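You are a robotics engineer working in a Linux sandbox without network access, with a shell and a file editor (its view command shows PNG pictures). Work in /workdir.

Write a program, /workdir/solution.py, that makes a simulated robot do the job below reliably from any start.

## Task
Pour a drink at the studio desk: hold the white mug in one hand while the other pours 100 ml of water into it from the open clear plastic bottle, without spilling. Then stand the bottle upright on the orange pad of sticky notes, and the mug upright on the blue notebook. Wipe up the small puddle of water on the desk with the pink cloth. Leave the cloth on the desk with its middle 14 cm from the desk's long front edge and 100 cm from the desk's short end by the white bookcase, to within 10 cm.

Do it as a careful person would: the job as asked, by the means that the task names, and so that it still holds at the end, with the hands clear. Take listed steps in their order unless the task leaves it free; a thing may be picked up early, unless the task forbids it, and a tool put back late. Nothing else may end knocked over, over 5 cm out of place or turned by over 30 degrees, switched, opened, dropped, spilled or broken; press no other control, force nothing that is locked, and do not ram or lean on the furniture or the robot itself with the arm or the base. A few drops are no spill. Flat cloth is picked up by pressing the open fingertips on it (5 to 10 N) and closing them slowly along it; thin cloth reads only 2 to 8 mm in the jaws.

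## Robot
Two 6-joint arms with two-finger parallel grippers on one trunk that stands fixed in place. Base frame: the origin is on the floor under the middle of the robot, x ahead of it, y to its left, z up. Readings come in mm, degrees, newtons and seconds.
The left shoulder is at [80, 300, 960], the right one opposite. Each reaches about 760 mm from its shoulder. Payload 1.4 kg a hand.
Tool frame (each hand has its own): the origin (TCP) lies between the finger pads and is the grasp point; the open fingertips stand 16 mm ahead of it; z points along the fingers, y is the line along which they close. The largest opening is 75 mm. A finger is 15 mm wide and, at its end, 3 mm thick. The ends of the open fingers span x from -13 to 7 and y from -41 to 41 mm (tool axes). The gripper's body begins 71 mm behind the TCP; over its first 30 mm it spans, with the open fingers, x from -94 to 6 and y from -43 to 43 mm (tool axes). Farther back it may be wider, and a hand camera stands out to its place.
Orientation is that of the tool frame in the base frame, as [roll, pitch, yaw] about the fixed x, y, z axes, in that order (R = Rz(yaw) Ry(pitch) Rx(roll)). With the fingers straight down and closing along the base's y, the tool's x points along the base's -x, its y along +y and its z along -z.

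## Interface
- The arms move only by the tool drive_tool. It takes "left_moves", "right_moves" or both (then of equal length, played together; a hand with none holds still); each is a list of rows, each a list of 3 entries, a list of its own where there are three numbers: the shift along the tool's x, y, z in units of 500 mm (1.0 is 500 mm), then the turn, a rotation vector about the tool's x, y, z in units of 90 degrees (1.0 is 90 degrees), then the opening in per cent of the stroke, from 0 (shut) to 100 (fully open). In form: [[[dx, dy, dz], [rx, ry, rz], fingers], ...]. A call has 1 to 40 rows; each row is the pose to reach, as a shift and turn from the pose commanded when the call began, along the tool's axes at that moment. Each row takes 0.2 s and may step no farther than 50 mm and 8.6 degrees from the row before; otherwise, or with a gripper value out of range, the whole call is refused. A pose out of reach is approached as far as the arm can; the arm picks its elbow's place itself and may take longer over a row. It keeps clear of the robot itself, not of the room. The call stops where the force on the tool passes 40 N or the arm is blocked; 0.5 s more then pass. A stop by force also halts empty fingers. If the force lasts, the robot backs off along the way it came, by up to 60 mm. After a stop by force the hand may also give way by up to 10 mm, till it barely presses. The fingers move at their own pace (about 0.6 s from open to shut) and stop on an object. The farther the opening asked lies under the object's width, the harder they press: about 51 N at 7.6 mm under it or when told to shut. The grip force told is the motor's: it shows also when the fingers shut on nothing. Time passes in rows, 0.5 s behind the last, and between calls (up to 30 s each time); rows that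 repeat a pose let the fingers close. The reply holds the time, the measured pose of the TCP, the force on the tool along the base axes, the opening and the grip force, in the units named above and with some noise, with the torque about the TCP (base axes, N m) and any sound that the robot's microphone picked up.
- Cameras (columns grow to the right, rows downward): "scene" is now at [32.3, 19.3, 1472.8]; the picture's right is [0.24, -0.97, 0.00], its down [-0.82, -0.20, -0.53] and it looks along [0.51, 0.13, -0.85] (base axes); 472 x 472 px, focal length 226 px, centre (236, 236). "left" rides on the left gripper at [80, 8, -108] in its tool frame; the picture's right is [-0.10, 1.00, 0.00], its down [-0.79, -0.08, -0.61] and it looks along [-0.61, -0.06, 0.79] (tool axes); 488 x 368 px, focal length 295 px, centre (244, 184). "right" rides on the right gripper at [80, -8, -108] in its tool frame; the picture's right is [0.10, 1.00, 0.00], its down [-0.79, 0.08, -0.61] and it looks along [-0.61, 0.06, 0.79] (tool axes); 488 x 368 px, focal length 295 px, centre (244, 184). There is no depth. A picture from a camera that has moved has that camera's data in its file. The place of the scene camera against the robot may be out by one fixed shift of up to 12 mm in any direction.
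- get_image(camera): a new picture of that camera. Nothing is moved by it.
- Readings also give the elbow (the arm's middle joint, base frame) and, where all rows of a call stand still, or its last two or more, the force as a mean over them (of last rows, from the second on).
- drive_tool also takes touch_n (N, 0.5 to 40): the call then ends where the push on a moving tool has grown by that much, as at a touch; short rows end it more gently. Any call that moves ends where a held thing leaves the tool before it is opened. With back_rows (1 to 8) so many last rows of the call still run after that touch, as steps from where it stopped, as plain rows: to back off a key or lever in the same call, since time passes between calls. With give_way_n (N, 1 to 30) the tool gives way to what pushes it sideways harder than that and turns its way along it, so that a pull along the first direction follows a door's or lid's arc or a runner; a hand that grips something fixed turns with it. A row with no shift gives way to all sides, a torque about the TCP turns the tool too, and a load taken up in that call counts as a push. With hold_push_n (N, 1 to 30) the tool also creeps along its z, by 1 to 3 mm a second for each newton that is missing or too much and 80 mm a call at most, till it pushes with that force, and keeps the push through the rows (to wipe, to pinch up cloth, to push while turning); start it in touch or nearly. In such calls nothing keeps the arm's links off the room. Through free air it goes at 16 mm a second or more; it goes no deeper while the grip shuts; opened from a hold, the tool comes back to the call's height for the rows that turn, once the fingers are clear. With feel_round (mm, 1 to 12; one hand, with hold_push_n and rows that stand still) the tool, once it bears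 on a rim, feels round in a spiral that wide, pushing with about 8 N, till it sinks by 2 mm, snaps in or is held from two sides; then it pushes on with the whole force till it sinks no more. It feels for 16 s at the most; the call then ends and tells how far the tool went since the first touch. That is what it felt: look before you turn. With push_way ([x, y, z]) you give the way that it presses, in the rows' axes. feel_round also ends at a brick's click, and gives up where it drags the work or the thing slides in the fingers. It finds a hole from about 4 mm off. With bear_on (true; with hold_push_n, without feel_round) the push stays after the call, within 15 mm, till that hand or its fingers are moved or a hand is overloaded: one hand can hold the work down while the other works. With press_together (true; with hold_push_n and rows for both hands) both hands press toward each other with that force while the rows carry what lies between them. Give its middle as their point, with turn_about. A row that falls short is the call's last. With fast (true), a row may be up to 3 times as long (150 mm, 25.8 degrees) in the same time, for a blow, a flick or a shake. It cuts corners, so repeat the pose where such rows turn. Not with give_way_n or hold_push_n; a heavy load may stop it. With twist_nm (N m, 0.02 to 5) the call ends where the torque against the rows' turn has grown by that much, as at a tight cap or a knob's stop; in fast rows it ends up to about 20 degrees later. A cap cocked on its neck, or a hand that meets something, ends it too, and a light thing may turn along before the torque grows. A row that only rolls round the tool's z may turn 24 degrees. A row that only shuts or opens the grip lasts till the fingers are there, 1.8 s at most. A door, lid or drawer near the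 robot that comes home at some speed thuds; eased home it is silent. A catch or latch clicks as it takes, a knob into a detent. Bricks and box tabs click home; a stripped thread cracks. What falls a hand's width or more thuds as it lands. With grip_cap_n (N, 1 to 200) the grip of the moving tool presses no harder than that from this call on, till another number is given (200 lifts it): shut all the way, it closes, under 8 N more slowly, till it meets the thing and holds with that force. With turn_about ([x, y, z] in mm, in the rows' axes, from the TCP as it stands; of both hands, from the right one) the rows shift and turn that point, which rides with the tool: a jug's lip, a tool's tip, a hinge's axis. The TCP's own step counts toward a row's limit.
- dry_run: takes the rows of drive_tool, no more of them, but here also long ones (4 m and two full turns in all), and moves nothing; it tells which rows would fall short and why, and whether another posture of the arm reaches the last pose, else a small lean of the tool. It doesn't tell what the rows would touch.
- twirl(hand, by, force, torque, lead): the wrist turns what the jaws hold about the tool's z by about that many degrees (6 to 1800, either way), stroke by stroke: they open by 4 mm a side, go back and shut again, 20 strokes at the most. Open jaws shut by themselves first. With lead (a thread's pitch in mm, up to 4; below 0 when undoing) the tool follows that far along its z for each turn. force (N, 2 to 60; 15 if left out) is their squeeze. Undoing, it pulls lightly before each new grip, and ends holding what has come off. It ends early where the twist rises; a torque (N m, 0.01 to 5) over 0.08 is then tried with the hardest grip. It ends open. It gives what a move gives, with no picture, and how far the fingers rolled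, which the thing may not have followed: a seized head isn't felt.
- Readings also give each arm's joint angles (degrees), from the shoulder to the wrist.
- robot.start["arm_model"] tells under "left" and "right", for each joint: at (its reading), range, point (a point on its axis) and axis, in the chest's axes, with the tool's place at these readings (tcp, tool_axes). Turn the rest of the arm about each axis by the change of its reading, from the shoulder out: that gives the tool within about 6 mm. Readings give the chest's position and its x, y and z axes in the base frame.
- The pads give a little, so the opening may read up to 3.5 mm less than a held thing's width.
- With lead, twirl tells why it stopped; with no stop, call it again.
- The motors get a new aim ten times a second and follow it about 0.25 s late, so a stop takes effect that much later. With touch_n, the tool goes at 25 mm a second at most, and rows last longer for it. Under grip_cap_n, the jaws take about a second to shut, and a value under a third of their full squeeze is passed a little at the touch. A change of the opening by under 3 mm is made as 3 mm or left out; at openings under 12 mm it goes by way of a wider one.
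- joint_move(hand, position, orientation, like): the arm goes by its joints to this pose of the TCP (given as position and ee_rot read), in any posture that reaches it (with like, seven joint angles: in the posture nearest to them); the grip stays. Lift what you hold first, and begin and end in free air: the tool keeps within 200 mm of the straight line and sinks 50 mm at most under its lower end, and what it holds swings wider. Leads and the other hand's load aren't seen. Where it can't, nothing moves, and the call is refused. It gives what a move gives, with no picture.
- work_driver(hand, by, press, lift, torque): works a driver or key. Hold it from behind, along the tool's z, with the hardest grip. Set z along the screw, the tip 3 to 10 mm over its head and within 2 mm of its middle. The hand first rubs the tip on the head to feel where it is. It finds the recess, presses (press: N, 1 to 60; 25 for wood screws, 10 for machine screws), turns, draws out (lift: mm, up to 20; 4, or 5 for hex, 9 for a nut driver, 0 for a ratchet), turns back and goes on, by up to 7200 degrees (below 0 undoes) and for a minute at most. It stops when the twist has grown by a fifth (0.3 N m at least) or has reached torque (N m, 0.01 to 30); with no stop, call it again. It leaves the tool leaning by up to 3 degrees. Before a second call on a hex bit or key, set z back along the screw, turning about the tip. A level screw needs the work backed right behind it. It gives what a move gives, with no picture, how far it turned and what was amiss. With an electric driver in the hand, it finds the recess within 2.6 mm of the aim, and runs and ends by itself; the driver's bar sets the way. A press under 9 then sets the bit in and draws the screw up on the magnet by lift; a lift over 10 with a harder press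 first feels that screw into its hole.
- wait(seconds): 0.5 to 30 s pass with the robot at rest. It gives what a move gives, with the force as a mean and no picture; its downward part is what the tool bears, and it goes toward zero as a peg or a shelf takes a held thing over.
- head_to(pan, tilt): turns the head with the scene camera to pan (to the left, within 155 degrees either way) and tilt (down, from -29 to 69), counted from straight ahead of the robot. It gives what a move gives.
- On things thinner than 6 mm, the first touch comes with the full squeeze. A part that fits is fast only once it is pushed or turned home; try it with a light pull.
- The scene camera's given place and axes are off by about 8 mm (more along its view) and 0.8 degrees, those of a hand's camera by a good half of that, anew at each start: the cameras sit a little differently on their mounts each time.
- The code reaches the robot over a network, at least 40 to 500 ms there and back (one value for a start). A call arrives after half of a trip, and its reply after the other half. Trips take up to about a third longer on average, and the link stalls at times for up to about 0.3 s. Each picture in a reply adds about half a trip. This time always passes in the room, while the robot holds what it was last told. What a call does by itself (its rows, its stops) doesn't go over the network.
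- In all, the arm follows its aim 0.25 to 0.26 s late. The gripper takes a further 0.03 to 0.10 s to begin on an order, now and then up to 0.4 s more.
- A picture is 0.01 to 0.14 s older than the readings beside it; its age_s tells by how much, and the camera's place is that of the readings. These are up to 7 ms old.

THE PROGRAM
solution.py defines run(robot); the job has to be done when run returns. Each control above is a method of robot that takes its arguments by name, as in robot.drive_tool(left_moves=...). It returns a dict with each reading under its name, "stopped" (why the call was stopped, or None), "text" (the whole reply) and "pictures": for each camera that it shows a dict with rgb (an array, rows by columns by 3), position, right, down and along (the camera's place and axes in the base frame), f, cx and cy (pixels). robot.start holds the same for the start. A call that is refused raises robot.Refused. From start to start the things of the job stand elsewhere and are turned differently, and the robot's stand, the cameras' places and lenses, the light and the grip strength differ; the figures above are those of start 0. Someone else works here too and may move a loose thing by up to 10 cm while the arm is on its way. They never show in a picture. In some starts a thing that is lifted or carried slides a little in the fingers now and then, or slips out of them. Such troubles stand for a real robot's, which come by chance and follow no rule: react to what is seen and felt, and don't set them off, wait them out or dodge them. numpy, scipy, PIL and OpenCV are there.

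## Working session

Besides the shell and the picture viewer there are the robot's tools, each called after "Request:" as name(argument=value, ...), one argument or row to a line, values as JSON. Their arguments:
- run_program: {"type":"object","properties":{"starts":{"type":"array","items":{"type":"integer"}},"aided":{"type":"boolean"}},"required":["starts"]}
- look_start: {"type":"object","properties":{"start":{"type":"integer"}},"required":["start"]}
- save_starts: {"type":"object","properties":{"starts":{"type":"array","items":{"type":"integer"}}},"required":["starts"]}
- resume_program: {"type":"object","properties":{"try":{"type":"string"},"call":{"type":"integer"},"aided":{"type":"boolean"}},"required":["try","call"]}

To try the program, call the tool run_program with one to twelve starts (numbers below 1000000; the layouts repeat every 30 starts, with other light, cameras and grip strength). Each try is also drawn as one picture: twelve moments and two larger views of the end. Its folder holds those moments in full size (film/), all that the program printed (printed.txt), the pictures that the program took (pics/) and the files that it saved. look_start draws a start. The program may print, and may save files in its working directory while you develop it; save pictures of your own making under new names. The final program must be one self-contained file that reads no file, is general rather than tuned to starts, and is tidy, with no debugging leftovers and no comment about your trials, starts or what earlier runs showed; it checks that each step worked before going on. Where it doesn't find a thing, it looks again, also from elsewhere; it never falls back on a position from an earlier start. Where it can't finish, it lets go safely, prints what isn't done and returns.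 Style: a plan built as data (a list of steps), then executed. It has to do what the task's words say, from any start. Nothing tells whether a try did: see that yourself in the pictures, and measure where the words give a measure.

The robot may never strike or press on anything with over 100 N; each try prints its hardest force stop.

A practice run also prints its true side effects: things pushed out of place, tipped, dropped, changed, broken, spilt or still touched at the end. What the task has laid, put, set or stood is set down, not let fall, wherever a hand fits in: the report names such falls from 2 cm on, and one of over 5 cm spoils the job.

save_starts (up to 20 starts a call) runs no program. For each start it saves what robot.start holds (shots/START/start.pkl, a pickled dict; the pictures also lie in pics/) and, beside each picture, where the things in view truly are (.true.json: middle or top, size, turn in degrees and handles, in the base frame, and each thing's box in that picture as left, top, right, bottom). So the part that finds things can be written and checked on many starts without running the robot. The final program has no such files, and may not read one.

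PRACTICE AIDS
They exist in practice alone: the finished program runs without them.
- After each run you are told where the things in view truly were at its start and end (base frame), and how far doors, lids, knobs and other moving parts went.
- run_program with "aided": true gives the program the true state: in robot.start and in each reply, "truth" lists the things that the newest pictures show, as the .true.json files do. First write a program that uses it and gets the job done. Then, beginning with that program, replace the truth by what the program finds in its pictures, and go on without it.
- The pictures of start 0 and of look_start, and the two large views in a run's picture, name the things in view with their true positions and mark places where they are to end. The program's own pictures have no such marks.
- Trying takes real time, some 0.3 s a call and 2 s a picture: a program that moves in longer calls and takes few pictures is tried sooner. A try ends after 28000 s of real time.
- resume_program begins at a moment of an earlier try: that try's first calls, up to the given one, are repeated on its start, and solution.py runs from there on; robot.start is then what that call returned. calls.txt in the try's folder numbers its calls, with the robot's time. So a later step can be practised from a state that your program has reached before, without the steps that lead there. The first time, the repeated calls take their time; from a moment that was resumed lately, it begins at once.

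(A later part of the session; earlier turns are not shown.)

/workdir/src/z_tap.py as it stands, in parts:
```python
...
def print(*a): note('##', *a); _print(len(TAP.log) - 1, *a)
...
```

```bash
cd /workdir && cp solution.py dev/final_035.py && python3 dev/wiped.py 035; ls wiped_035.png; cat dev/wiped.py
```

```text
runs/035_start171 [515. 446. 750.] before 0.66 after 0.20
runs/035_start172 [483. 390. 750.] before 0.70 after 0.13
runs/035_start173 [483. 302. 750.] before 0.69 after 0.16
runs/035_start174 [475. 374. 750.] before 0.64 after 0.20
runs/035_start175 [491. 318. 750.] before 0.72 after 0.14
runs/035_start176 [475. 374. 750.] before 0.64 after 0.22
runs/035_start177 [531. 350. 750.] before 0.63 after 0.15
runs/035_start178 [483. 318. 750.] before 0.65 after 0.16
runs/035_start179 [467. 382. 750.] before 0.67 after 0.23
runs/035_start187 [491. 310. 750.] before 0.64 after 0.15
runs/035_start191 [491. 470. 750.] before 0.65 after 0.18
runs/035_start193 [491. 302. 750.] before 0.65 after 0.13
wiped_035.png
import sys, glob, json, importlib.util, numpy as np, cv2
from PIL import Image
spec=importlib.util.spec_from_file_location('s','dev/final_028.py'); S=importlib.util.module_from_spec(spec); spec.loader.exec_module(S)
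def view(f):
    p=json.load(open(f)); p['rgb']=np.array(Image.open(f[:-4]+'png').convert('RGB'))
    return S.View(p,S.camera_pose(p),'left',None)
def top(v,c,half=110):
    t=np.arange(-half,half,1.0); X,Y=np.meshgrid(-t,-t,indexing='ij')
    pts=np.stack([X+c[0],Y+c[1],0*X+750],-1)
    im=S.sample(v.rgb,v.project(pts),cv2.BORDER_CONSTANT).astype(float)
    return np.clip(im*110/max(np.median(im[60:160,60:160].mean(-1)),10),0,255).astype(np.uint8)
tiles=[]
for d in sorted(glob.glob(f'runs/{sys.argv[1]}_start*')):
    fs=sorted(glob.glob(d+'/pics/*_left.json'),key=lambda f:int(f.split('/')[-1].split('_')[0]))
    vs=[view(f) for f in fs[-14:]]
    places=S.grid(S.at(np.array([60,300,0])+380*S.toward(15),750),300,8.0)
    after=vs[-2]
    high=[v for v in vs[:-5] if abs(v.p[2]-1105)<25 and v.R[2,2]<-0.7]
    ev=[S.puddle_evidence(v,places) for v in high]
    c=places[np.argmax(np.sort(ev,0)[-3:].mean(0))]
    near=np.linalg.norm(places-c,axis=1)<30
    b=high[int(np.argmax([e[near].max() for e in ev]))]
    tile=np.hstack([top(b,c),top(after,c)])
    cv2.putText(tile,d[-3:]+' before',(4,14),0,0.45,(255,255,0),1); cv2.putText(tile,'after',(224,14),0,0.45,(255,255,0),1)
    tiles.append(np.pad(tile,((2,2),(4,4),(0,0))))
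    print(d,c.round(),'before %.2f after %.2f'%(max(e[near].max() for e in ev),S.puddle_evidence(after,S.grid(c,35,5.0)).max()))
while len(tiles)%3: tiles.append(tiles[0]*0)
Image.fromarray(np.vstack([np.hstack(tiles[i:i+3]) for i in range(0,len(tiles),3)])).save(f'wiped_{sys.argv[1]}.png')
```

View /workdir/runs/035_start179/film.png

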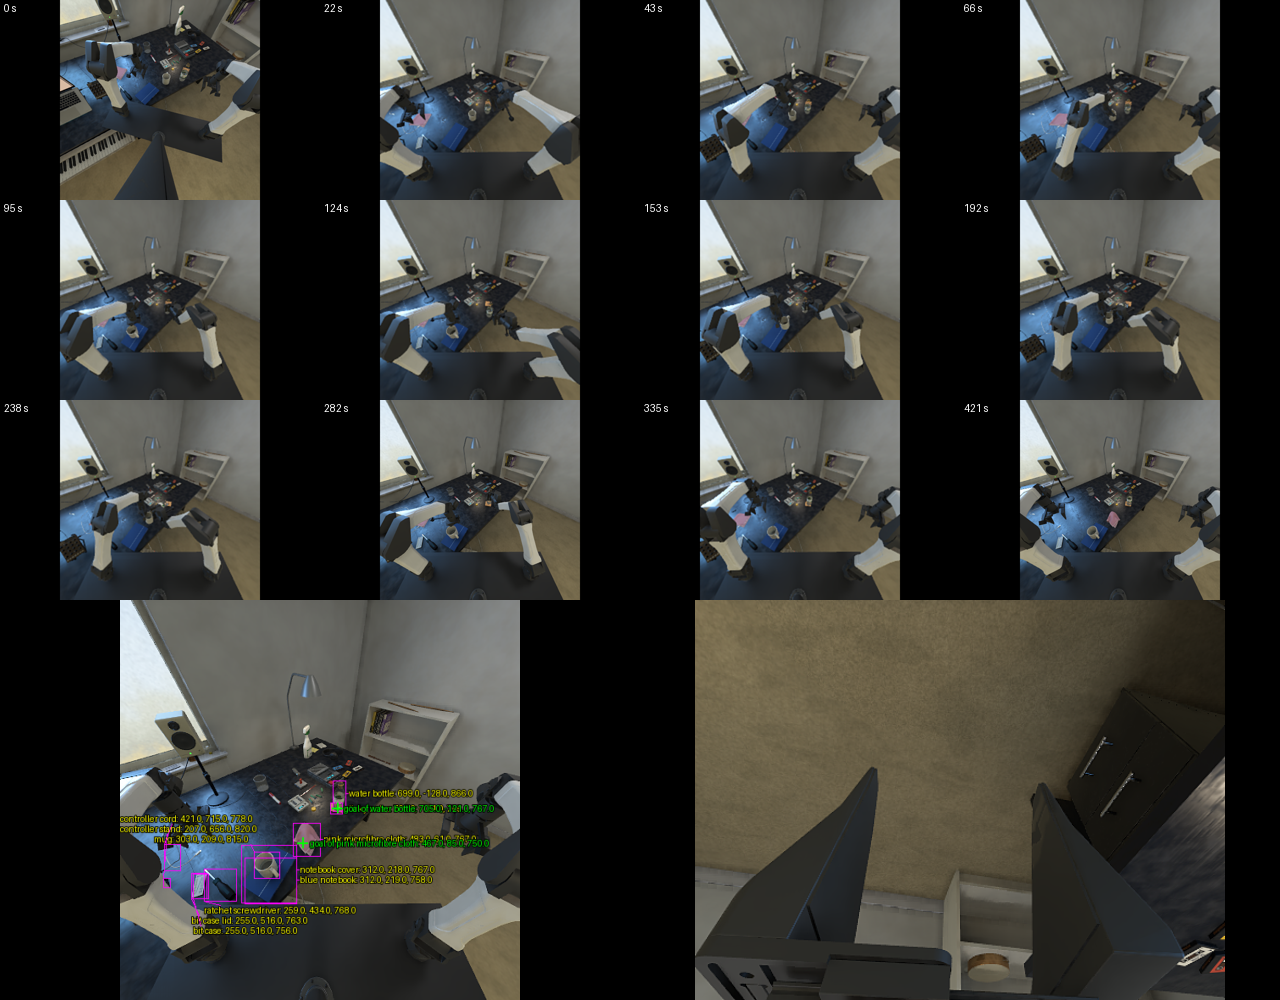

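View /workdir/wiped_035.png

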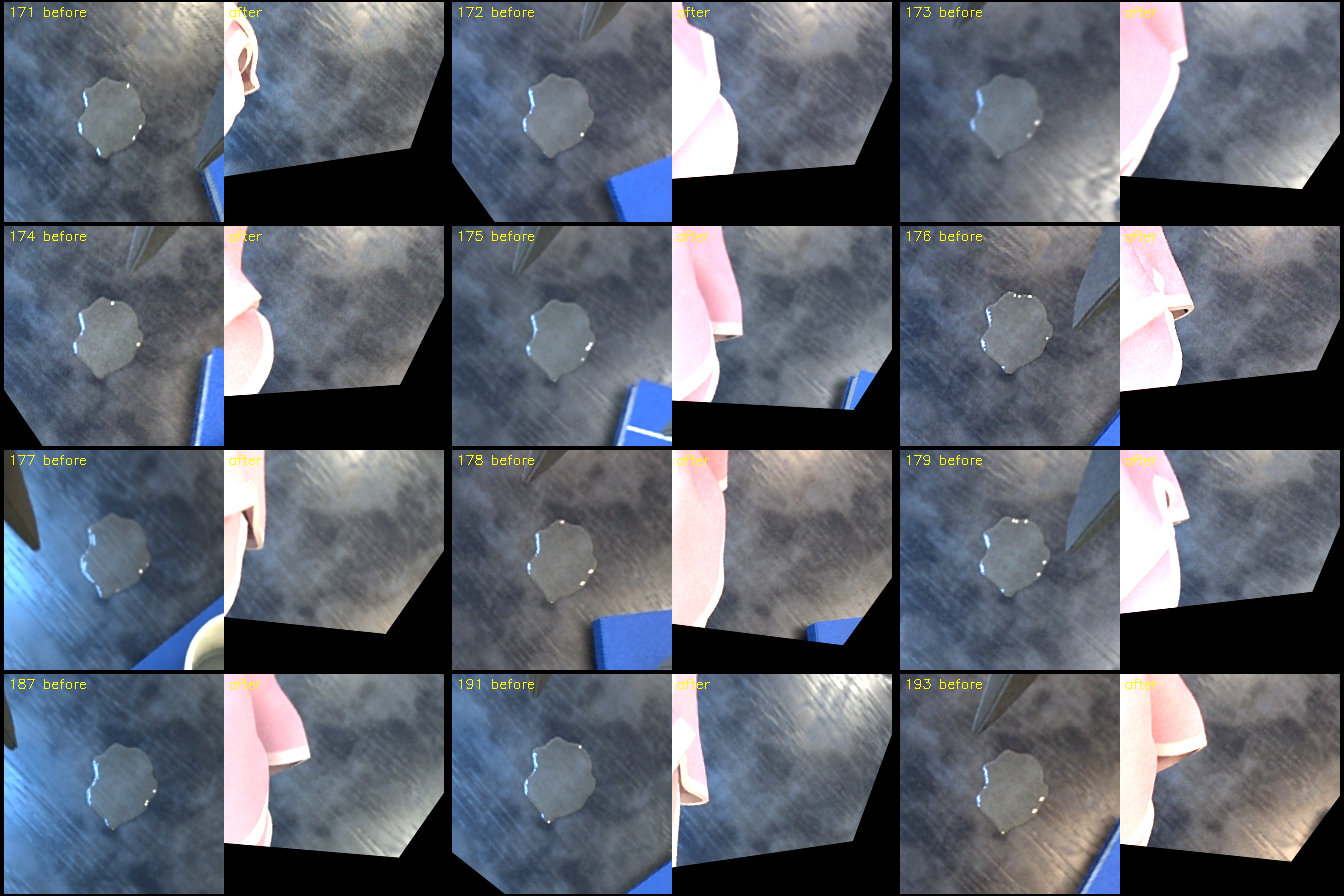

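```bash
cd /workdir && python3 - <<'E'
import numpy as np
R={171:((385,214),(390,225),(633,-125),(626,-127),(507,90),(785,-163)),
172:((332,251),(343,233),(755,-187),(755,-186),(464,81),(750,-198)),
173:((294,145),(297,124),(790,-270),(796,-274),(490,-14),(750,-269)),
174:((350,224),(347,232),(613,-165),(614,-163),(478,67),(750,-198)),
175:((314,164),(331,167),(668,-212),(669,-216),(488,19),(750,-269)),
176:((302,255),(303,234),(696,-96),(695,-98),(448,102),(750,-198)),
177:((367,232),(387,230),(714,-128),(721,-126),(496,37),(785,-233)),
178:((336,173),(335,187),(677,-247),(677,-246),(476,31),(750,-269)),
179:((303,209),(312,219),(699,-128),(705,-121),(483,61),(750,-198)),
187:((258,108),(276,116),(570,-219),(568,-217),(460,-2),(750,-269)),
191:((343,275),(343,260),(597,-31),(594,-33),(478,146),(750,-127)),
193:((325,142),(342,149),(723,-128),(728,-124),(481,11),(750,-269))}
for k,v in R.items():
    a=np.array(v,float)
    print(k,'mug-nb %.0f  bottle-pad %.0f  cloth-goal %.0f'%(np.linalg.norm(a[0]-a[1]),np.linalg.norm(a[2]-a[3]),np.linalg.norm(a[4]-a[5]-[-283,283])))
E
for d in runs/035_start*; do echo $d; cat $d/printed.txt; done; ls runs/035_start171
```

```text
171 mug-nb 12  bottle-pad 7  cloth-goal 30
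172 mug-nb 21  bottle-pad 1  cloth-goal 5
173 mug-nb 21  bottle-pad 7  cloth-goal 36
174 mug-nb 9  bottle-pad 2  cloth-goal 21
175 mug-nb 17  bottle-pad 4  cloth-goal 22
176 mug-nb 21  bottle-pad 2  cloth-goal 25
177 mug-nb 20  bottle-pad 7  cloth-goal 14
178 mug-nb 14  bottle-pad 1  cloth-goal 19
179 mug-nb 13  bottle-pad 9  cloth-goal 29
187 mug-nb 20  bottle-pad 3  cloth-goal 17
191 mug-nb 15  bottle-pad 4  cloth-goal 15
193 mug-nb 18  bottle-pad 6  cloth-goal 14
runs/035_start171
Done; the mug holds about 100 ml.
runs/035_start172
Done; the mug holds about 99 ml.
runs/035_start173
Done; the mug holds about 102 ml.
runs/035_start174
Done; the mug holds about 101 ml.
runs/035_start175
Done; the mug holds about 98 ml.
runs/035_start176
Done; the mug holds about 100 ml.
runs/035_start177
Done; the mug holds about 98 ml.
runs/035_start178
Done; the mug holds about 100 ml.
runs/035_start179
pour 100 ml into the mug: the bottle has slid in the fingers
Done; the mug holds about 101 ml.
runs/035_start187
pour 100 ml into the mug: the mug is no longer where it was
Done; the mug holds about 98 ml.
runs/035_start191
Done; the mug holds about 100 ml.
runs/035_start193
Done; the mug holds about 100 ml.
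calls.txt
film
film.png
pics
printed.txt
solution.py
```

```bash
cd /workdir && sed -n 1,560p solution.py
```

```text
"""Pour a drink at the studio desk, put bottle and mug in their places, and wipe up the puddle.

Lengths are in mm and angles in degrees; a pose is a 4 x 4 matrix in the robot's base frame.
The left hand holds the mug by its rim, so that its camera sees the water rise; the right hand pours.
"""
import copy
from collections import namedtuple
from contextlib import suppress
from itertools import cycle

import cv2
import numpy as np
from scipy.spatial.transform import Rotation as Rot

DESK_Z = 750.0
MUG_R, MUG_INNER, MUG_H, MUG_FLOOR = 39.0, 35.0, 95.0, 6.0
BOTTLE_R, BOTTLE_H = 32.0, 213.0
LABEL = (65.2, 114.5)
RING_R, RING_INNER, RING = 14.7, 13.4, (198.8, 201.7)
PAD = (76.0, 76.0, 10.0)
NOTEBOOK = (148.0, 210.0, 17.0)
STROKE = 75.0
WORK_AREA = np.array([560.0, 0.0, 0.0])
UP = np.array([0.0, 0.0, 1.0])


class Trouble(Exception):
    """A step did not work."""


# ---------------------------------------------------------------- geometry

def normed(v):
    return v / np.maximum(np.linalg.norm(v, axis=-1, keepdims=True), 1e-9)


def length(v):
    return float(np.linalg.norm(v))


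def at(point, z):
    return np.array([point[0], point[1], z], float)


def toward(angle):
    return np.array([np.cos(np.radians(angle)), np.sin(np.radians(angle)), 0.0])


def bearing(v):
    return float(np.degrees(np.arctan2(v[1], v[0])))


def wrapped(angle):
    return (angle + 180) % 360 - 180


def lean_of(axis):
    return float(np.degrees(np.arccos(np.clip(axis[2], -1, 1))))


def turn(vector):
    return cv2.Rodrigues(np.radians(np.asarray(vector, float)))[0]


def turn_of(R):
    return Rot.from_matrix(R).as_rotvec(degrees=True)


def upright(axis):
    """The least turn that sets an axis upright."""
    return turn(normed(np.cross(axis, UP)) * lean_of(axis))


def pose(R, p):
    T = np.eye(4)
    T[:3, :3], T[:3, 3] = R, p
    return T


def placed(T, points):
    return np.asarray(points, float) @ T[:3, :3].T + T[:3, 3]


def shifted(T, shift):
    return pose(T[:3, :3], T[:3, 3] + shift)


def backed(T, distance):
    return shifted(T, -distance * T[:3, 2])


def between(A, B, share):
    R = turn(share * turn_of(B[:3, :3] @ A[:3, :3].T)) @ A[:3, :3]
    return pose(R, A[:3, 3] + share * (B[:3, 3] - A[:3, 3]))


def apart(A, B):
    """The shift and the turn between two poses."""
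    return length(B[:3, 3] - A[:3, 3]), length(turn_of(B[:3, :3] @ A[:3, :3].T))


def pointing(heading, pitch=90.0):
    """Tool axes with the fingers along a heading, pitched below the horizon, and the camera behind or under them."""
    return turn(heading * UP) @ turn([0, pitch - 90, 0]) @ np.diag([-1.0, 1.0, -1.0])


# ---------------------------------------------------------------- arms and their errors

class Arm:
    """One arm's chain of joints. Its error is an offset of each joint and a shift of the whole."""

    TURNING = [0, 1, 3, 4, 5, 6]
    STRETCHED_ELBOW = 19.0

    def __init__(self, start, hand):
        model, chest = start["arm_model"][hand], np.array(start["chest position"])
        self.home = np.array(model["at"])[self.TURNING]
        self.range = np.array(model["range"])[self.TURNING]
        self.points = np.array(model["point"])[self.TURNING] + chest
        self.axes = normed(np.array(model["axis"])[self.TURNING])
        self.home_tool = pose(Rot.from_matrix(np.array(model["tool_axes"]).T).as_matrix(), model["tcp"] + chest)
        self.foot = at(self.points[0], 0)
        self.error = np.zeros(9)
        home_miss = np.column_stack([np.radians(np.cross(self.axes, self.home_tool[:3, 3] - self.points)).T, np.eye(3)])
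        self.prior = np.vstack([np.diag(1 / np.array([1.2, 1.6, 1.0, 4.0, 2.2, 2.8, 15, 15, 15])), home_miss / 4.5])

    def chain(self, joints, error):
        """The tool's pose, and a point on and the direction of each joint's axis."""
        R, p, points, axes = np.eye(3), error[6:], [], []
        for point, axis, angle in zip(self.points, self.axes, joints + error[:6] - self.home):
            points.append(R @ point + p)
            axes.append(R @ axis)
            R = R @ turn(axis * angle)
            p = points[-1] - R @ point
        return pose(R, p) @ self.home_tool, np.array(points), np.array(axes)

    def tool(self, joints):
        return self.chain(joints, self.error)[0]

    def as_read(self, joints):
        return self.chain(joints, np.zeros(9))[0]

    def solve(self, goal, near, margin, error):
        """The angles that bring the tool of an arm with this error nearest to a pose, and by how much it misses."""
        joints = np.array(near, float)
        low, high = self.range[:, 0] + margin, self.range[:, 1] - margin
        low[2] = self.STRETCHED_ELBOW + margin
        for _ in range(40):
            T, points, axes = self.chain(joints, error)
            miss = np.r_[goal[:3, 3] - T[:3, 3], 100 * cv2.Rodrigues(goal[:3, :3] @ T[:3, :3].T)[0].ravel()]
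            J = np.vstack([np.cross(axes, T[:3, 3] - points).T, 100 * axes.T])
            step = J.T @ miss
            for _ in range(2):
                J = J * ~(((joints <= low) & (step < 0)) | ((joints >= high) & (step > 0)))
                step = np.degrees(np.linalg.solve(J.T @ J + 30 * np.eye(6), J.T @ miss))
            last, joints = joints, np.clip(joints + step * min(1, 20 / max(np.abs(step).max(), 1e-9)), low, high)
            if np.abs(joints - last).max() < 0.005:
                break
        return joints, length(miss)

    def reach(self, goal, near, margin=0.5):
        """The joint readings for a pose, and its miss. The limits hold for the true angles and for their readings."""
        angles, true_miss = self.solve(goal, near, margin, np.zeros(9))
        joints, read_miss = self.solve(self.as_read(angles), near, margin, self.error)
        return joints, true_miss + read_miss

    def can_reach(self, goal, margin=2.0):
        return self.reach(goal, self.home, margin)[1] < 0.5


class Head:
    """The scene camera. Its error is a turn on its mount and a shift."""

    def __init__(self):
        self.error = np.zeros(6)
        self.prior = np.diag(1 / np.array([0.6, 0.6, 0.6, 9, 9, 9]))

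    def view_of(self, picture):
        given = camera_pose(picture)
        return View(picture, self.chain(given, self.error)[0], "scene", given)

    def chain(self, given, error):
        T = pose(given[:3, :3] @ turn(error[:3]), given[:3, 3] + error[3:])
        return T, np.tile(T[:3, 3], (3, 1)), T[:3, :3].T


Sighting = namedtuple("Sighting", "camera reading centre axis weights lean spot")


class Survey:
    """Fits the errors of the arms and the scene camera to all sightings of things that stand upright on the desk."""

    PRICE_OF_MOVE = 45.0

    def __init__(self, carriers):
        self.carriers = carriers
        self.sightings = []
        self.spots = []
        self.spot_of = {}
        self.expected = {}

    def expect(self, name, place):
        """A thing has been moved; it should now stand about here."""
        self.spot_of.pop(name, None)
        self.expected[name] = place

    def place(self, name):
        return np.array(self.spots[self.spot_of[name]] if name in self.spot_of else self.expected.get(name, WORK_AREA))

    def add(self, name, view, centre, axis, level, lean):
        """Take in a sighting; a thing that is not where it was counts as moved."""
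        T = self.carriers[view.camera].chain(view.reading, self.carriers[view.camera].error)[0]
        sight, distance = normed(centre - view.p), length(centre - view.p)
        along_sight = np.outer(sight, sight)
        weights = ((np.eye(3) - along_sight) / (1.2 + 0.5 * distance / view.f)
                   + along_sight / (1.2 + (distance / 180) ** 3))
        new = Sighting(view.camera, view.reading, placed(np.linalg.inv(T), centre), axis @ T[:3, :3], weights, lean,
                       len(self.spots))
        choices = [(new, self.spots + [at(centre, level)], self.PRICE_OF_MOVE)]
        if name in self.spot_of:
            spots = [at(spot, level) if k == self.spot_of[name] else spot for k, spot in enumerate(self.spots)]
            choices.append((new._replace(spot=self.spot_of[name]), spots, 0.0))
        fits = [(*self.fit(self.sightings + [sighting], spots), sighting, price) for sighting, spots, price in choices]
        _, errors, self.spots, sighting, _ = min(fits, key=lambda fit: fit[0] + fit[4])
        for camera, error in errors.items():
            self.carriers[camera].error = error
        self.sightings.append(sighting)
        self.spot_of[name] = sighting.spot

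    def fit(self, sightings, spots):
        sizes = np.cumsum([0] + [len(carrier.error) for carrier in self.carriers.values()])
        part = {camera: slice(*sizes[i:i + 2]) for i, camera in enumerate(self.carriers)}
        x = np.concatenate([carrier.error for carrier in self.carriers.values()] + [spot[:2] for spot in spots])
        for _ in range(4):
            rows, misses = [], []
            for camera, carrier in self.carriers.items():
                rows.append(np.zeros((len(carrier.prior), len(x))))
                rows[-1][:, part[camera]] = carrier.prior
                misses.append(carrier.prior @ x[part[camera]])
            for seen in sightings:
                T, points, axes = self.carriers[seen.camera].chain(seen.reading, x[part[seen.camera]])
                centre, axis = placed(T, seen.centre), T[:3, :3] @ seen.axis
                spot = slice(sizes[-1] + 2 * seen.spot, sizes[-1] + 2 * seen.spot + 2)
                lean_miss = np.degrees(axis[:2]) / seen.lean
                trust = (1 + lean_miss @ lean_miss / 4) ** -0.5
                J = np.zeros((5, len(x)))
                moves = np.column_stack([np.radians(np.cross(axes, centre - points)).T, np.eye(3)])
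                J[:3, part[seen.camera]] = seen.weights @ moves
                J[3:, part[seen.camera]] = np.pad(np.cross(axes, axis).T[:2], ((0, 0), (0, 3))) * trust / seen.lean
                J[:3, spot] = -seen.weights[:, :2]
                rows.append(J)
                misses.append(np.r_[seen.weights @ (centre - at(x[spot], spots[seen.spot][2])), trust * lean_miss])
            J, miss = np.vstack(rows), np.concatenate(misses)
            step = np.linalg.solve(J.T @ J, -J.T @ miss)
            x = x + step
        spots = [at(xy, spot[2]) for xy, spot in zip(x[sizes[-1]:].reshape(-1, 2), spots)]
        return length(miss + J @ step) ** 2, {camera: x[part[camera]] for camera in part}, spots


# ---------------------------------------------------------------- pictures

def paint(red_green, green_blue, spread):
    """A feature that is the brightness where the colour is the given one."""
    def feature(r, g, b):
        off = (r - g - red_green) ** 2 + (g - b - green_blue) ** 2
        return np.exp(np.maximum(r, b) - 0.5 * (off / spread ** 2) ** 2) / 140
    return feature


FEATURES = {
    "light": lambda r, g, b: 0.6 * r + 0.4 * g,
    "orange": lambda r, g, b: np.minimum(r - b, 4 * (r - g) + 0.15),
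    "green": lambda r, g, b: g - 0.5 * np.maximum(r, b) - 0.5 * r,
    "warm": lambda r, g, b: r - b,
    "water": lambda r, g, b: b - 0.6 * r,
    "pad": paint(0.25, 0.33, 0.17),
    "notebook": paint(-0.54, -0.55, 0.24),
    "cloth": paint(0.22, -0.15, 0.15),
}


def camera_pose(picture):
    axes = np.array([picture["right"], picture["down"], picture["along"]], float).T
    return pose(Rot.from_matrix(axes).as_matrix(), picture["position"])


class View:
    """One picture, the pose of its camera, and which of its pixels the hand leaves open."""

    def __init__(self, picture, T, camera, reading):
        self.rgb = np.asarray(picture["rgb"])
        self.R, self.p = T[:3, :3], T[:3, 3]
        self.camera, self.reading = camera, reading
        self.f = float(picture["f"])
        self.c = np.array([picture["cx"], picture["cy"]], float) - 0.5
        self.open = np.ones(self.rgb.shape[:2], np.float32)
        self.cache = {}

    def feature(self, name, blur):
        if blur not in self.cache:
            smooth = cv2.GaussianBlur(self.rgb.astype(np.float32), (0, 0), blur)
            self.cache[blur] = np.log(smooth + 12).transpose(2, 0, 1)
        if (name, blur) not in self.cache:
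            self.cache[name, blur] = FEATURES[name](*self.cache[blur]).astype(np.float32)
        return self.cache[name, blur]

    def project(self, points):
        local = (points - self.p) @ self.R
        return self.c + self.f * local[..., :2] / np.maximum(local[..., 2:], 5.0)

    def on_level(self, uv, z):
        uv = (np.asarray(uv, float) - self.c) / self.f
        ray = np.concatenate([uv, np.ones_like(uv[..., :1])], -1) @ self.R.T
        return self.p + ray * (z - self.p[2]) / np.minimum(ray[..., 2:], -1e-3)

    def hull(self, points):
        mask = np.zeros_like(self.open)
        pixels = np.round(np.clip(self.project(points), -3000, 3000)).astype(np.int32)
        cv2.fillConvexPoly(mask, cv2.convexHull(pixels), 1.0)
        return mask

    def without(self, bodies):
        """The same view with the pixels closed that these sets of points cover."""
        view = copy.copy(self)
        for points in bodies:
            view.open = view.open * (1 - self.hull(points))
        return view

    def hide_hand(self, tool, width):
        finger = np.array([(6, -1, 18), (-9, -1, 18), (6, 5, 18), (8, 8, -15), (8, 19, -55), (8, -1, -55),
                           (-61, -1, -47)]) + (0, width / 2, 0)
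        body = [(x, side * (width / 2 + 19), z)
                for x, z in ((6, -56), (6, -90), (-60, -47), (-94, -71)) for side in (-1, 1)]
        for part in (body, finger, finger * (1, -1, 1)):
            self.open *= 1 - self.hull(placed(tool, part))

    def pixel_at(self, point):
        return length(point - self.p) / self.f


def sample(image, uv, outside=cv2.BORDER_REPLICATE):
    flat = np.ascontiguousarray(uv.reshape(-1, uv.shape[-2], 2), np.float32)
    values = cv2.remap(image, flat, None, cv2.INTER_LINEAR, borderMode=outside)
    return values.reshape(uv.shape[:-1] + image.shape[2:])


class Outline:
    """Edge points of a model; across each, one feature rises (with a contrast below 0: rises or falls)."""

    def __init__(self):
        self.parts = []

    def add(self, points, way, feature, contrast, weight=1.0):
        self.parts.append((points, normed(np.broadcast_to(way, points.shape)), feature, contrast, weight))
        return self

    def score(self, view, R, p, blur):
        """For each of many poses: how well the points that are in view lie on their edges."""
        total = in_view = 0
        for points, way, feature, contrast, weight in self.parts:
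            world = points @ R.transpose(0, 2, 1) + p[:, None]
            uv = view.project(world)
            step = normed(view.project(world + way @ R.transpose(0, 2, 1)) - uv) * (0.4 + blur)
            image = view.feature(feature, blur)
            rise = (sample(image, uv + step) - sample(image, uv - step)) / abs(contrast)
            rise = rise if contrast > 0 else np.abs(rise)
            seen = weight * sample(view.open, uv, cv2.BORDER_CONSTANT)
            total = total + (seen * rise / np.sqrt(1 + np.abs(rise) ** 1.5)).sum(1)
            in_view = in_view + seen.sum(1)
        count = sum(len(part[0]) * part[4] for part in self.parts)
        return total / (0.4 * count + 0.6 * in_view)


def climb(score, start, spread, blurs, prior=None, rounds=7, count=240):
    """Cross-entropy search for the best parameters, from coarse to fine."""
    rng = np.random.default_rng(0)
    best = np.array(start, float)
    cov = np.diag(np.square(spread))
    for blur in blurs:
        for _ in range(rounds):
            root = np.linalg.cholesky(cov + 1e-8 * np.eye(len(best)))
            tries = best + rng.standard_normal((count, len(best))) @ root.T
            values = score(tries, blur)
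            if prior is not None:
                values = values - 0.004 * (((tries - start) / prior) ** 2).sum(1)
            elite = tries[np.argsort(-values)[:count // 8]]
            cov = 0.25 * cov + 0.75 * (elite - best).T @ (elite - best) / len(elite)
            best = elite.mean(0)
        cov = 2 * cov + np.diag(np.square(spread)) * 0.01
    return best, float(score(best[None], blurs[-1])[0])


def grid(centre, reach, step, levels=(0.0,)):
    ticks = np.arange(-(reach // step), reach // step + 1) * step
    offsets = np.stack(np.meshgrid(ticks, ticks, levels), -1).reshape(-1, 3)
    return centre + offsets[np.linalg.norm(offsets[:, :2], axis=1) <= reach]


def peaks(places, values, gap, count):
    found, values = [], values.copy()
    for _ in range(count):
        found.append(places[np.argmax(values)])
        values[np.linalg.norm(places - found[-1], axis=1) < gap] = -np.inf
    return found


def around(radius, z, first=-180, last=180, count=24):
    angle = np.radians(first + (last - first) * (np.arange(count) + 0.5) / count)
    out = np.stack([np.cos(angle), np.sin(angle), 0 * angle], 1)
    return out * radius + [0, 0, z], out


def flanks(radius, low, high, distance, count):
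    angle = np.arccos(min(radius / distance, 0.9))
    out = np.repeat([[np.cos(angle), np.sin(angle), 0], [np.cos(angle), -np.sin(angle), 0]], count, 0)
    return out * radius + np.outer(np.tile(np.linspace(low, high, count), 2), UP), out


def facing(centres, axes, eye):
    """Frames of round things: z along the axis, x toward the eye."""
    z = normed(np.broadcast_to(axes, np.shape(centres)))
    y = normed(np.cross(z, eye - centres))
    return np.stack([np.cross(y, z), y, z], -1)


def seen_from(view, centre, axis):
    offset = view.p - centre
    return length(np.cross(offset, axis)), offset @ axis


def mug_outline(eye):
    """The mug about the middle of its rim, as seen from eye = (distance from the axis, height)."""
    shape = Outline()
    points, out = flanks(MUG_R, -86, -8, eye[0], 12)
    shape.add(points, -out, "light", 0.35)
    points, out = around(MUG_R - 1.0, 1.5 - MUG_H, -70, 70, 14)
    shape.add(points, 0.6 * UP - out, "light", 0.35)
    points, out = around(MUG_R - 0.3, -1.0, 80, 280, 22)
    shape.add(points, -out, "light", 0.35)
    points, out = around(MUG_R - 0.5, -1.0, -80, 80, 16)
    shape.add(points, -out, "light", 0.12, 0.5)
    points, out = around(MUG_INNER + 0.5, -0.7, -110, 110, 22)
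    return shape.add(points, out, "light", 0.2)


def bottle_outline(eye):
    """The bottle about the middle of its foot: from near by its label and neck ring, from afar its water too."""
    shape = Outline()
    points, out = flanks(BOTTLE_R, LABEL[0] + 2, LABEL[1] - 2, eye[0], 12)
    label_top = around(BOTTLE_R, LABEL[1] - 1.5, -72, 72, 16)[0]
    label_foot = around(BOTTLE_R, LABEL[0], -72, 72, 16)[0]
    if np.hypot(*eye) > 650:
        shape.add(points, -out, "light", 0.4)
        shape.add(label_top, -UP, "light", 0.25, 0.7).add(label_foot, UP, "green", 0.1, 0.5)
        points, out = flanks(BOTTLE_R, 12, LABEL[0] - 5, eye[0], 8)
        shape.add(points, -out, "light", 0.25, 0.6)
        points, out = around(BOTTLE_R - 2, 3, -70, 70, 12)
        shape.add(points, UP - out, "light", 0.25, 0.6)
        points, out = around(BOTTLE_R, LABEL[1], 110, 250, 12)
        shape.add(points, -out, "light", 0.25, 0.6)
        points, out = around(RING_R + 1.5, np.mean(RING), count=16)
        return shape.add(points, -out, "orange", 0.25, 1.6)
    shape.add(points, -out, "light", -0.25, 0.6).add(points, -out, "orange", -0.12, 0.4)
    shape.add(label_top, -UP, "light", 0.3).add(label_top, UP, "green", 0.1, 0.4)
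    shape.add(label_top + 1.5 * UP, -UP, "green", 0.1, 0.4).add(label_foot, UP, "green", 0.15, 1.3)
    shape.add(around(RING_R, RING[0], -65, 65, 8)[0], UP, "orange", 0.2, 1.5)
    shape.add(around(RING_R, RING[1], -65, 65, 8)[0], -UP, "orange", 0.2, 1.5)
    points, out = flanks(RING_R, RING[0] + 1.5, RING[1] - 1.5, eye[0], 2)
    return shape.add(points, -out, "orange", 0.2, 1.5)


def finger_outline():
    """The edges of the open fingers, in tool axes."""
    shape = Outline()
    for side in (np.array([1, 1, 1]), np.array([1, -1, 1])):
        back = np.vstack([np.linspace((2.6, 40.2, 13), (5.4, 42.9, -14), 10),
                          np.linspace((5.5, 43.6, -18), (6, 53.5, -52), 10)])
        shape.add(back * side, side * (0.3, 1, 0), "light", 0.25)
        shape.add(np.linspace((-9, 37.5, 14), (-45, 37.5, -32), 12) * side, side * (0, -1, 0), "light", -0.25, 0.7)
        shape.add(np.linspace((2, 38.5, 16), (3, 39, 16), 3) * side, (0, 0, 1), "light", -0.25)
    return shape


def fit_fingers(views, mount):
    """How far the open fingers truly stand from where a camera on this mount expects them, in tool axes."""
    shape = finger_outline()
    tools = [pose(view.R, view.p) @ np.linalg.inv(mount) for view in views]

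    def score(x, blur):
        return sum(shape.score(view, np.broadcast_to(T[:3, :3], (len(x), 3, 3)), placed(T, x), blur)
                   for view, T in zip(views, tools)) / len(views)

    places = grid(np.zeros(3), 15, 2.5, np.arange(-15, 15.1, 2.5))
    starts = peaks(places, score(places, 2.0), 7, 3)
    return max((climb(score, start, [2, 1.5, 2], (1.5, 0.7)) for start in starts), key=lambda fit: fit[1])


Fit = namedtuple("Fit", "centre axes score")
Doubt = namedtuple("Doubt", "height lean")


def best_of(fits):
    return max(fits, key=lambda fit: fit.score)


def blurs_for(view, point):
    return (2.0, 1.2, 0.7) if view.pixel_at(point) < 2.2 else (1.0, 0.6)


class Round:
    """A round thing: its outline, the height of its origin over its foot, and that of its middle over the origin."""

    def __init__(self, outline, origin, middle, least, lean):
        self.outline, self.origin, self.middle, self.least, self.lean = outline, origin, middle, least, lean

    def score(self, view, centre, axis):
        shape, blur = self.outline(seen_from(view, centre, axis)), blurs_for(view, centre)[-1]
        return float(shape.score(view, facing(centre[None], axis, view.p), centre[None], blur)[0])

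    def refine(self, view, centre, axis, shift, lean):
        """Refine place and axis; shift and lean tell how unsure they are (toward the eye, across, along the axis)."""
        shape = self.outline(seen_from(view, centre, axis))
        frame = facing(centre, axis, view.p)

        def poses(x):
            axes = normed(axis + np.radians(x[:, 3:]) @ frame[:, :2].T)
            centres = centre + self.middle * (axis - axes) + x[:, :3] @ frame.T
            return facing(centres, axes, view.p), centres

        spread = np.r_[np.broadcast_to(shift, 3), np.broadcast_to(lean, 2)]
        best, score = climb(lambda x, blur: shape.score(view, *poses(x), blur), np.zeros(5), 0.4 * spread,
                            blurs_for(view, centre)[-2:], spread)
        R, p = poses(best[None])
        return Fit(p[0], R[0], score)

    def search(self, view, places, axis, blur, lean, count):
        shape = self.outline(seen_from(view, places.mean(0), axis))
        values = np.concatenate([shape.score(view, facing(some, axis, view.p), some, blur)
                                 for some in np.array_split(places, 1 + len(places) // 8000)])
        shift = (5, 5, 2 if view.camera == "scene" else 5)
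        return best_of([self.refine(view, place, axis, shift, lean) for place in peaks(places, values, 8, count)])

    def close_by(self, view, near, axis, lean, reach=14):
        """Search finely all round a place."""
        step = max(2.0, 1.5 * view.pixel_at(near))
        levels = np.arange(-reach, reach + 0.1, step) if view.camera != "scene" else (0.0,)
        return self.search(view, grid(near, reach, step, levels), axis, 1.2, lean, 3)

    def in_jaws(self, view, centre, axis):
        """Search between the fingers, where the thing may have slid down or deeper, and swung about its middle."""
        slides, depths, swings = np.arange(-55, 7, 1.5), np.arange(-4, 13, 2.0), np.arange(-15, 16, 2.5)
        shifts = np.stack(np.meshgrid(slides, depths, swings), -1).reshape(-1, 3)
        inward = facing(centre, axis, view.p)[:, 0]
        axes = normed(axis + np.radians(shifts[:, 2:]) * inward)
        centres = centre + self.middle * (axis - axes) + shifts[:, :1] * axes + shifts[:, 1:2] * inward
        values = self.outline(seen_from(view, centre, axis)).score(view, facing(centres, axes, view.p), centres, 2.0)
        starts = [np.r_[centre, axis]] + peaks(np.hstack([centres, axes]), values, 8, 3)
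        return best_of([self.refine(view, start[:3], start[3:], (2.5, 1.5, 3), (2, 1.5)) for start in starts])

    def find(self, view, near, reach, doubt):
```

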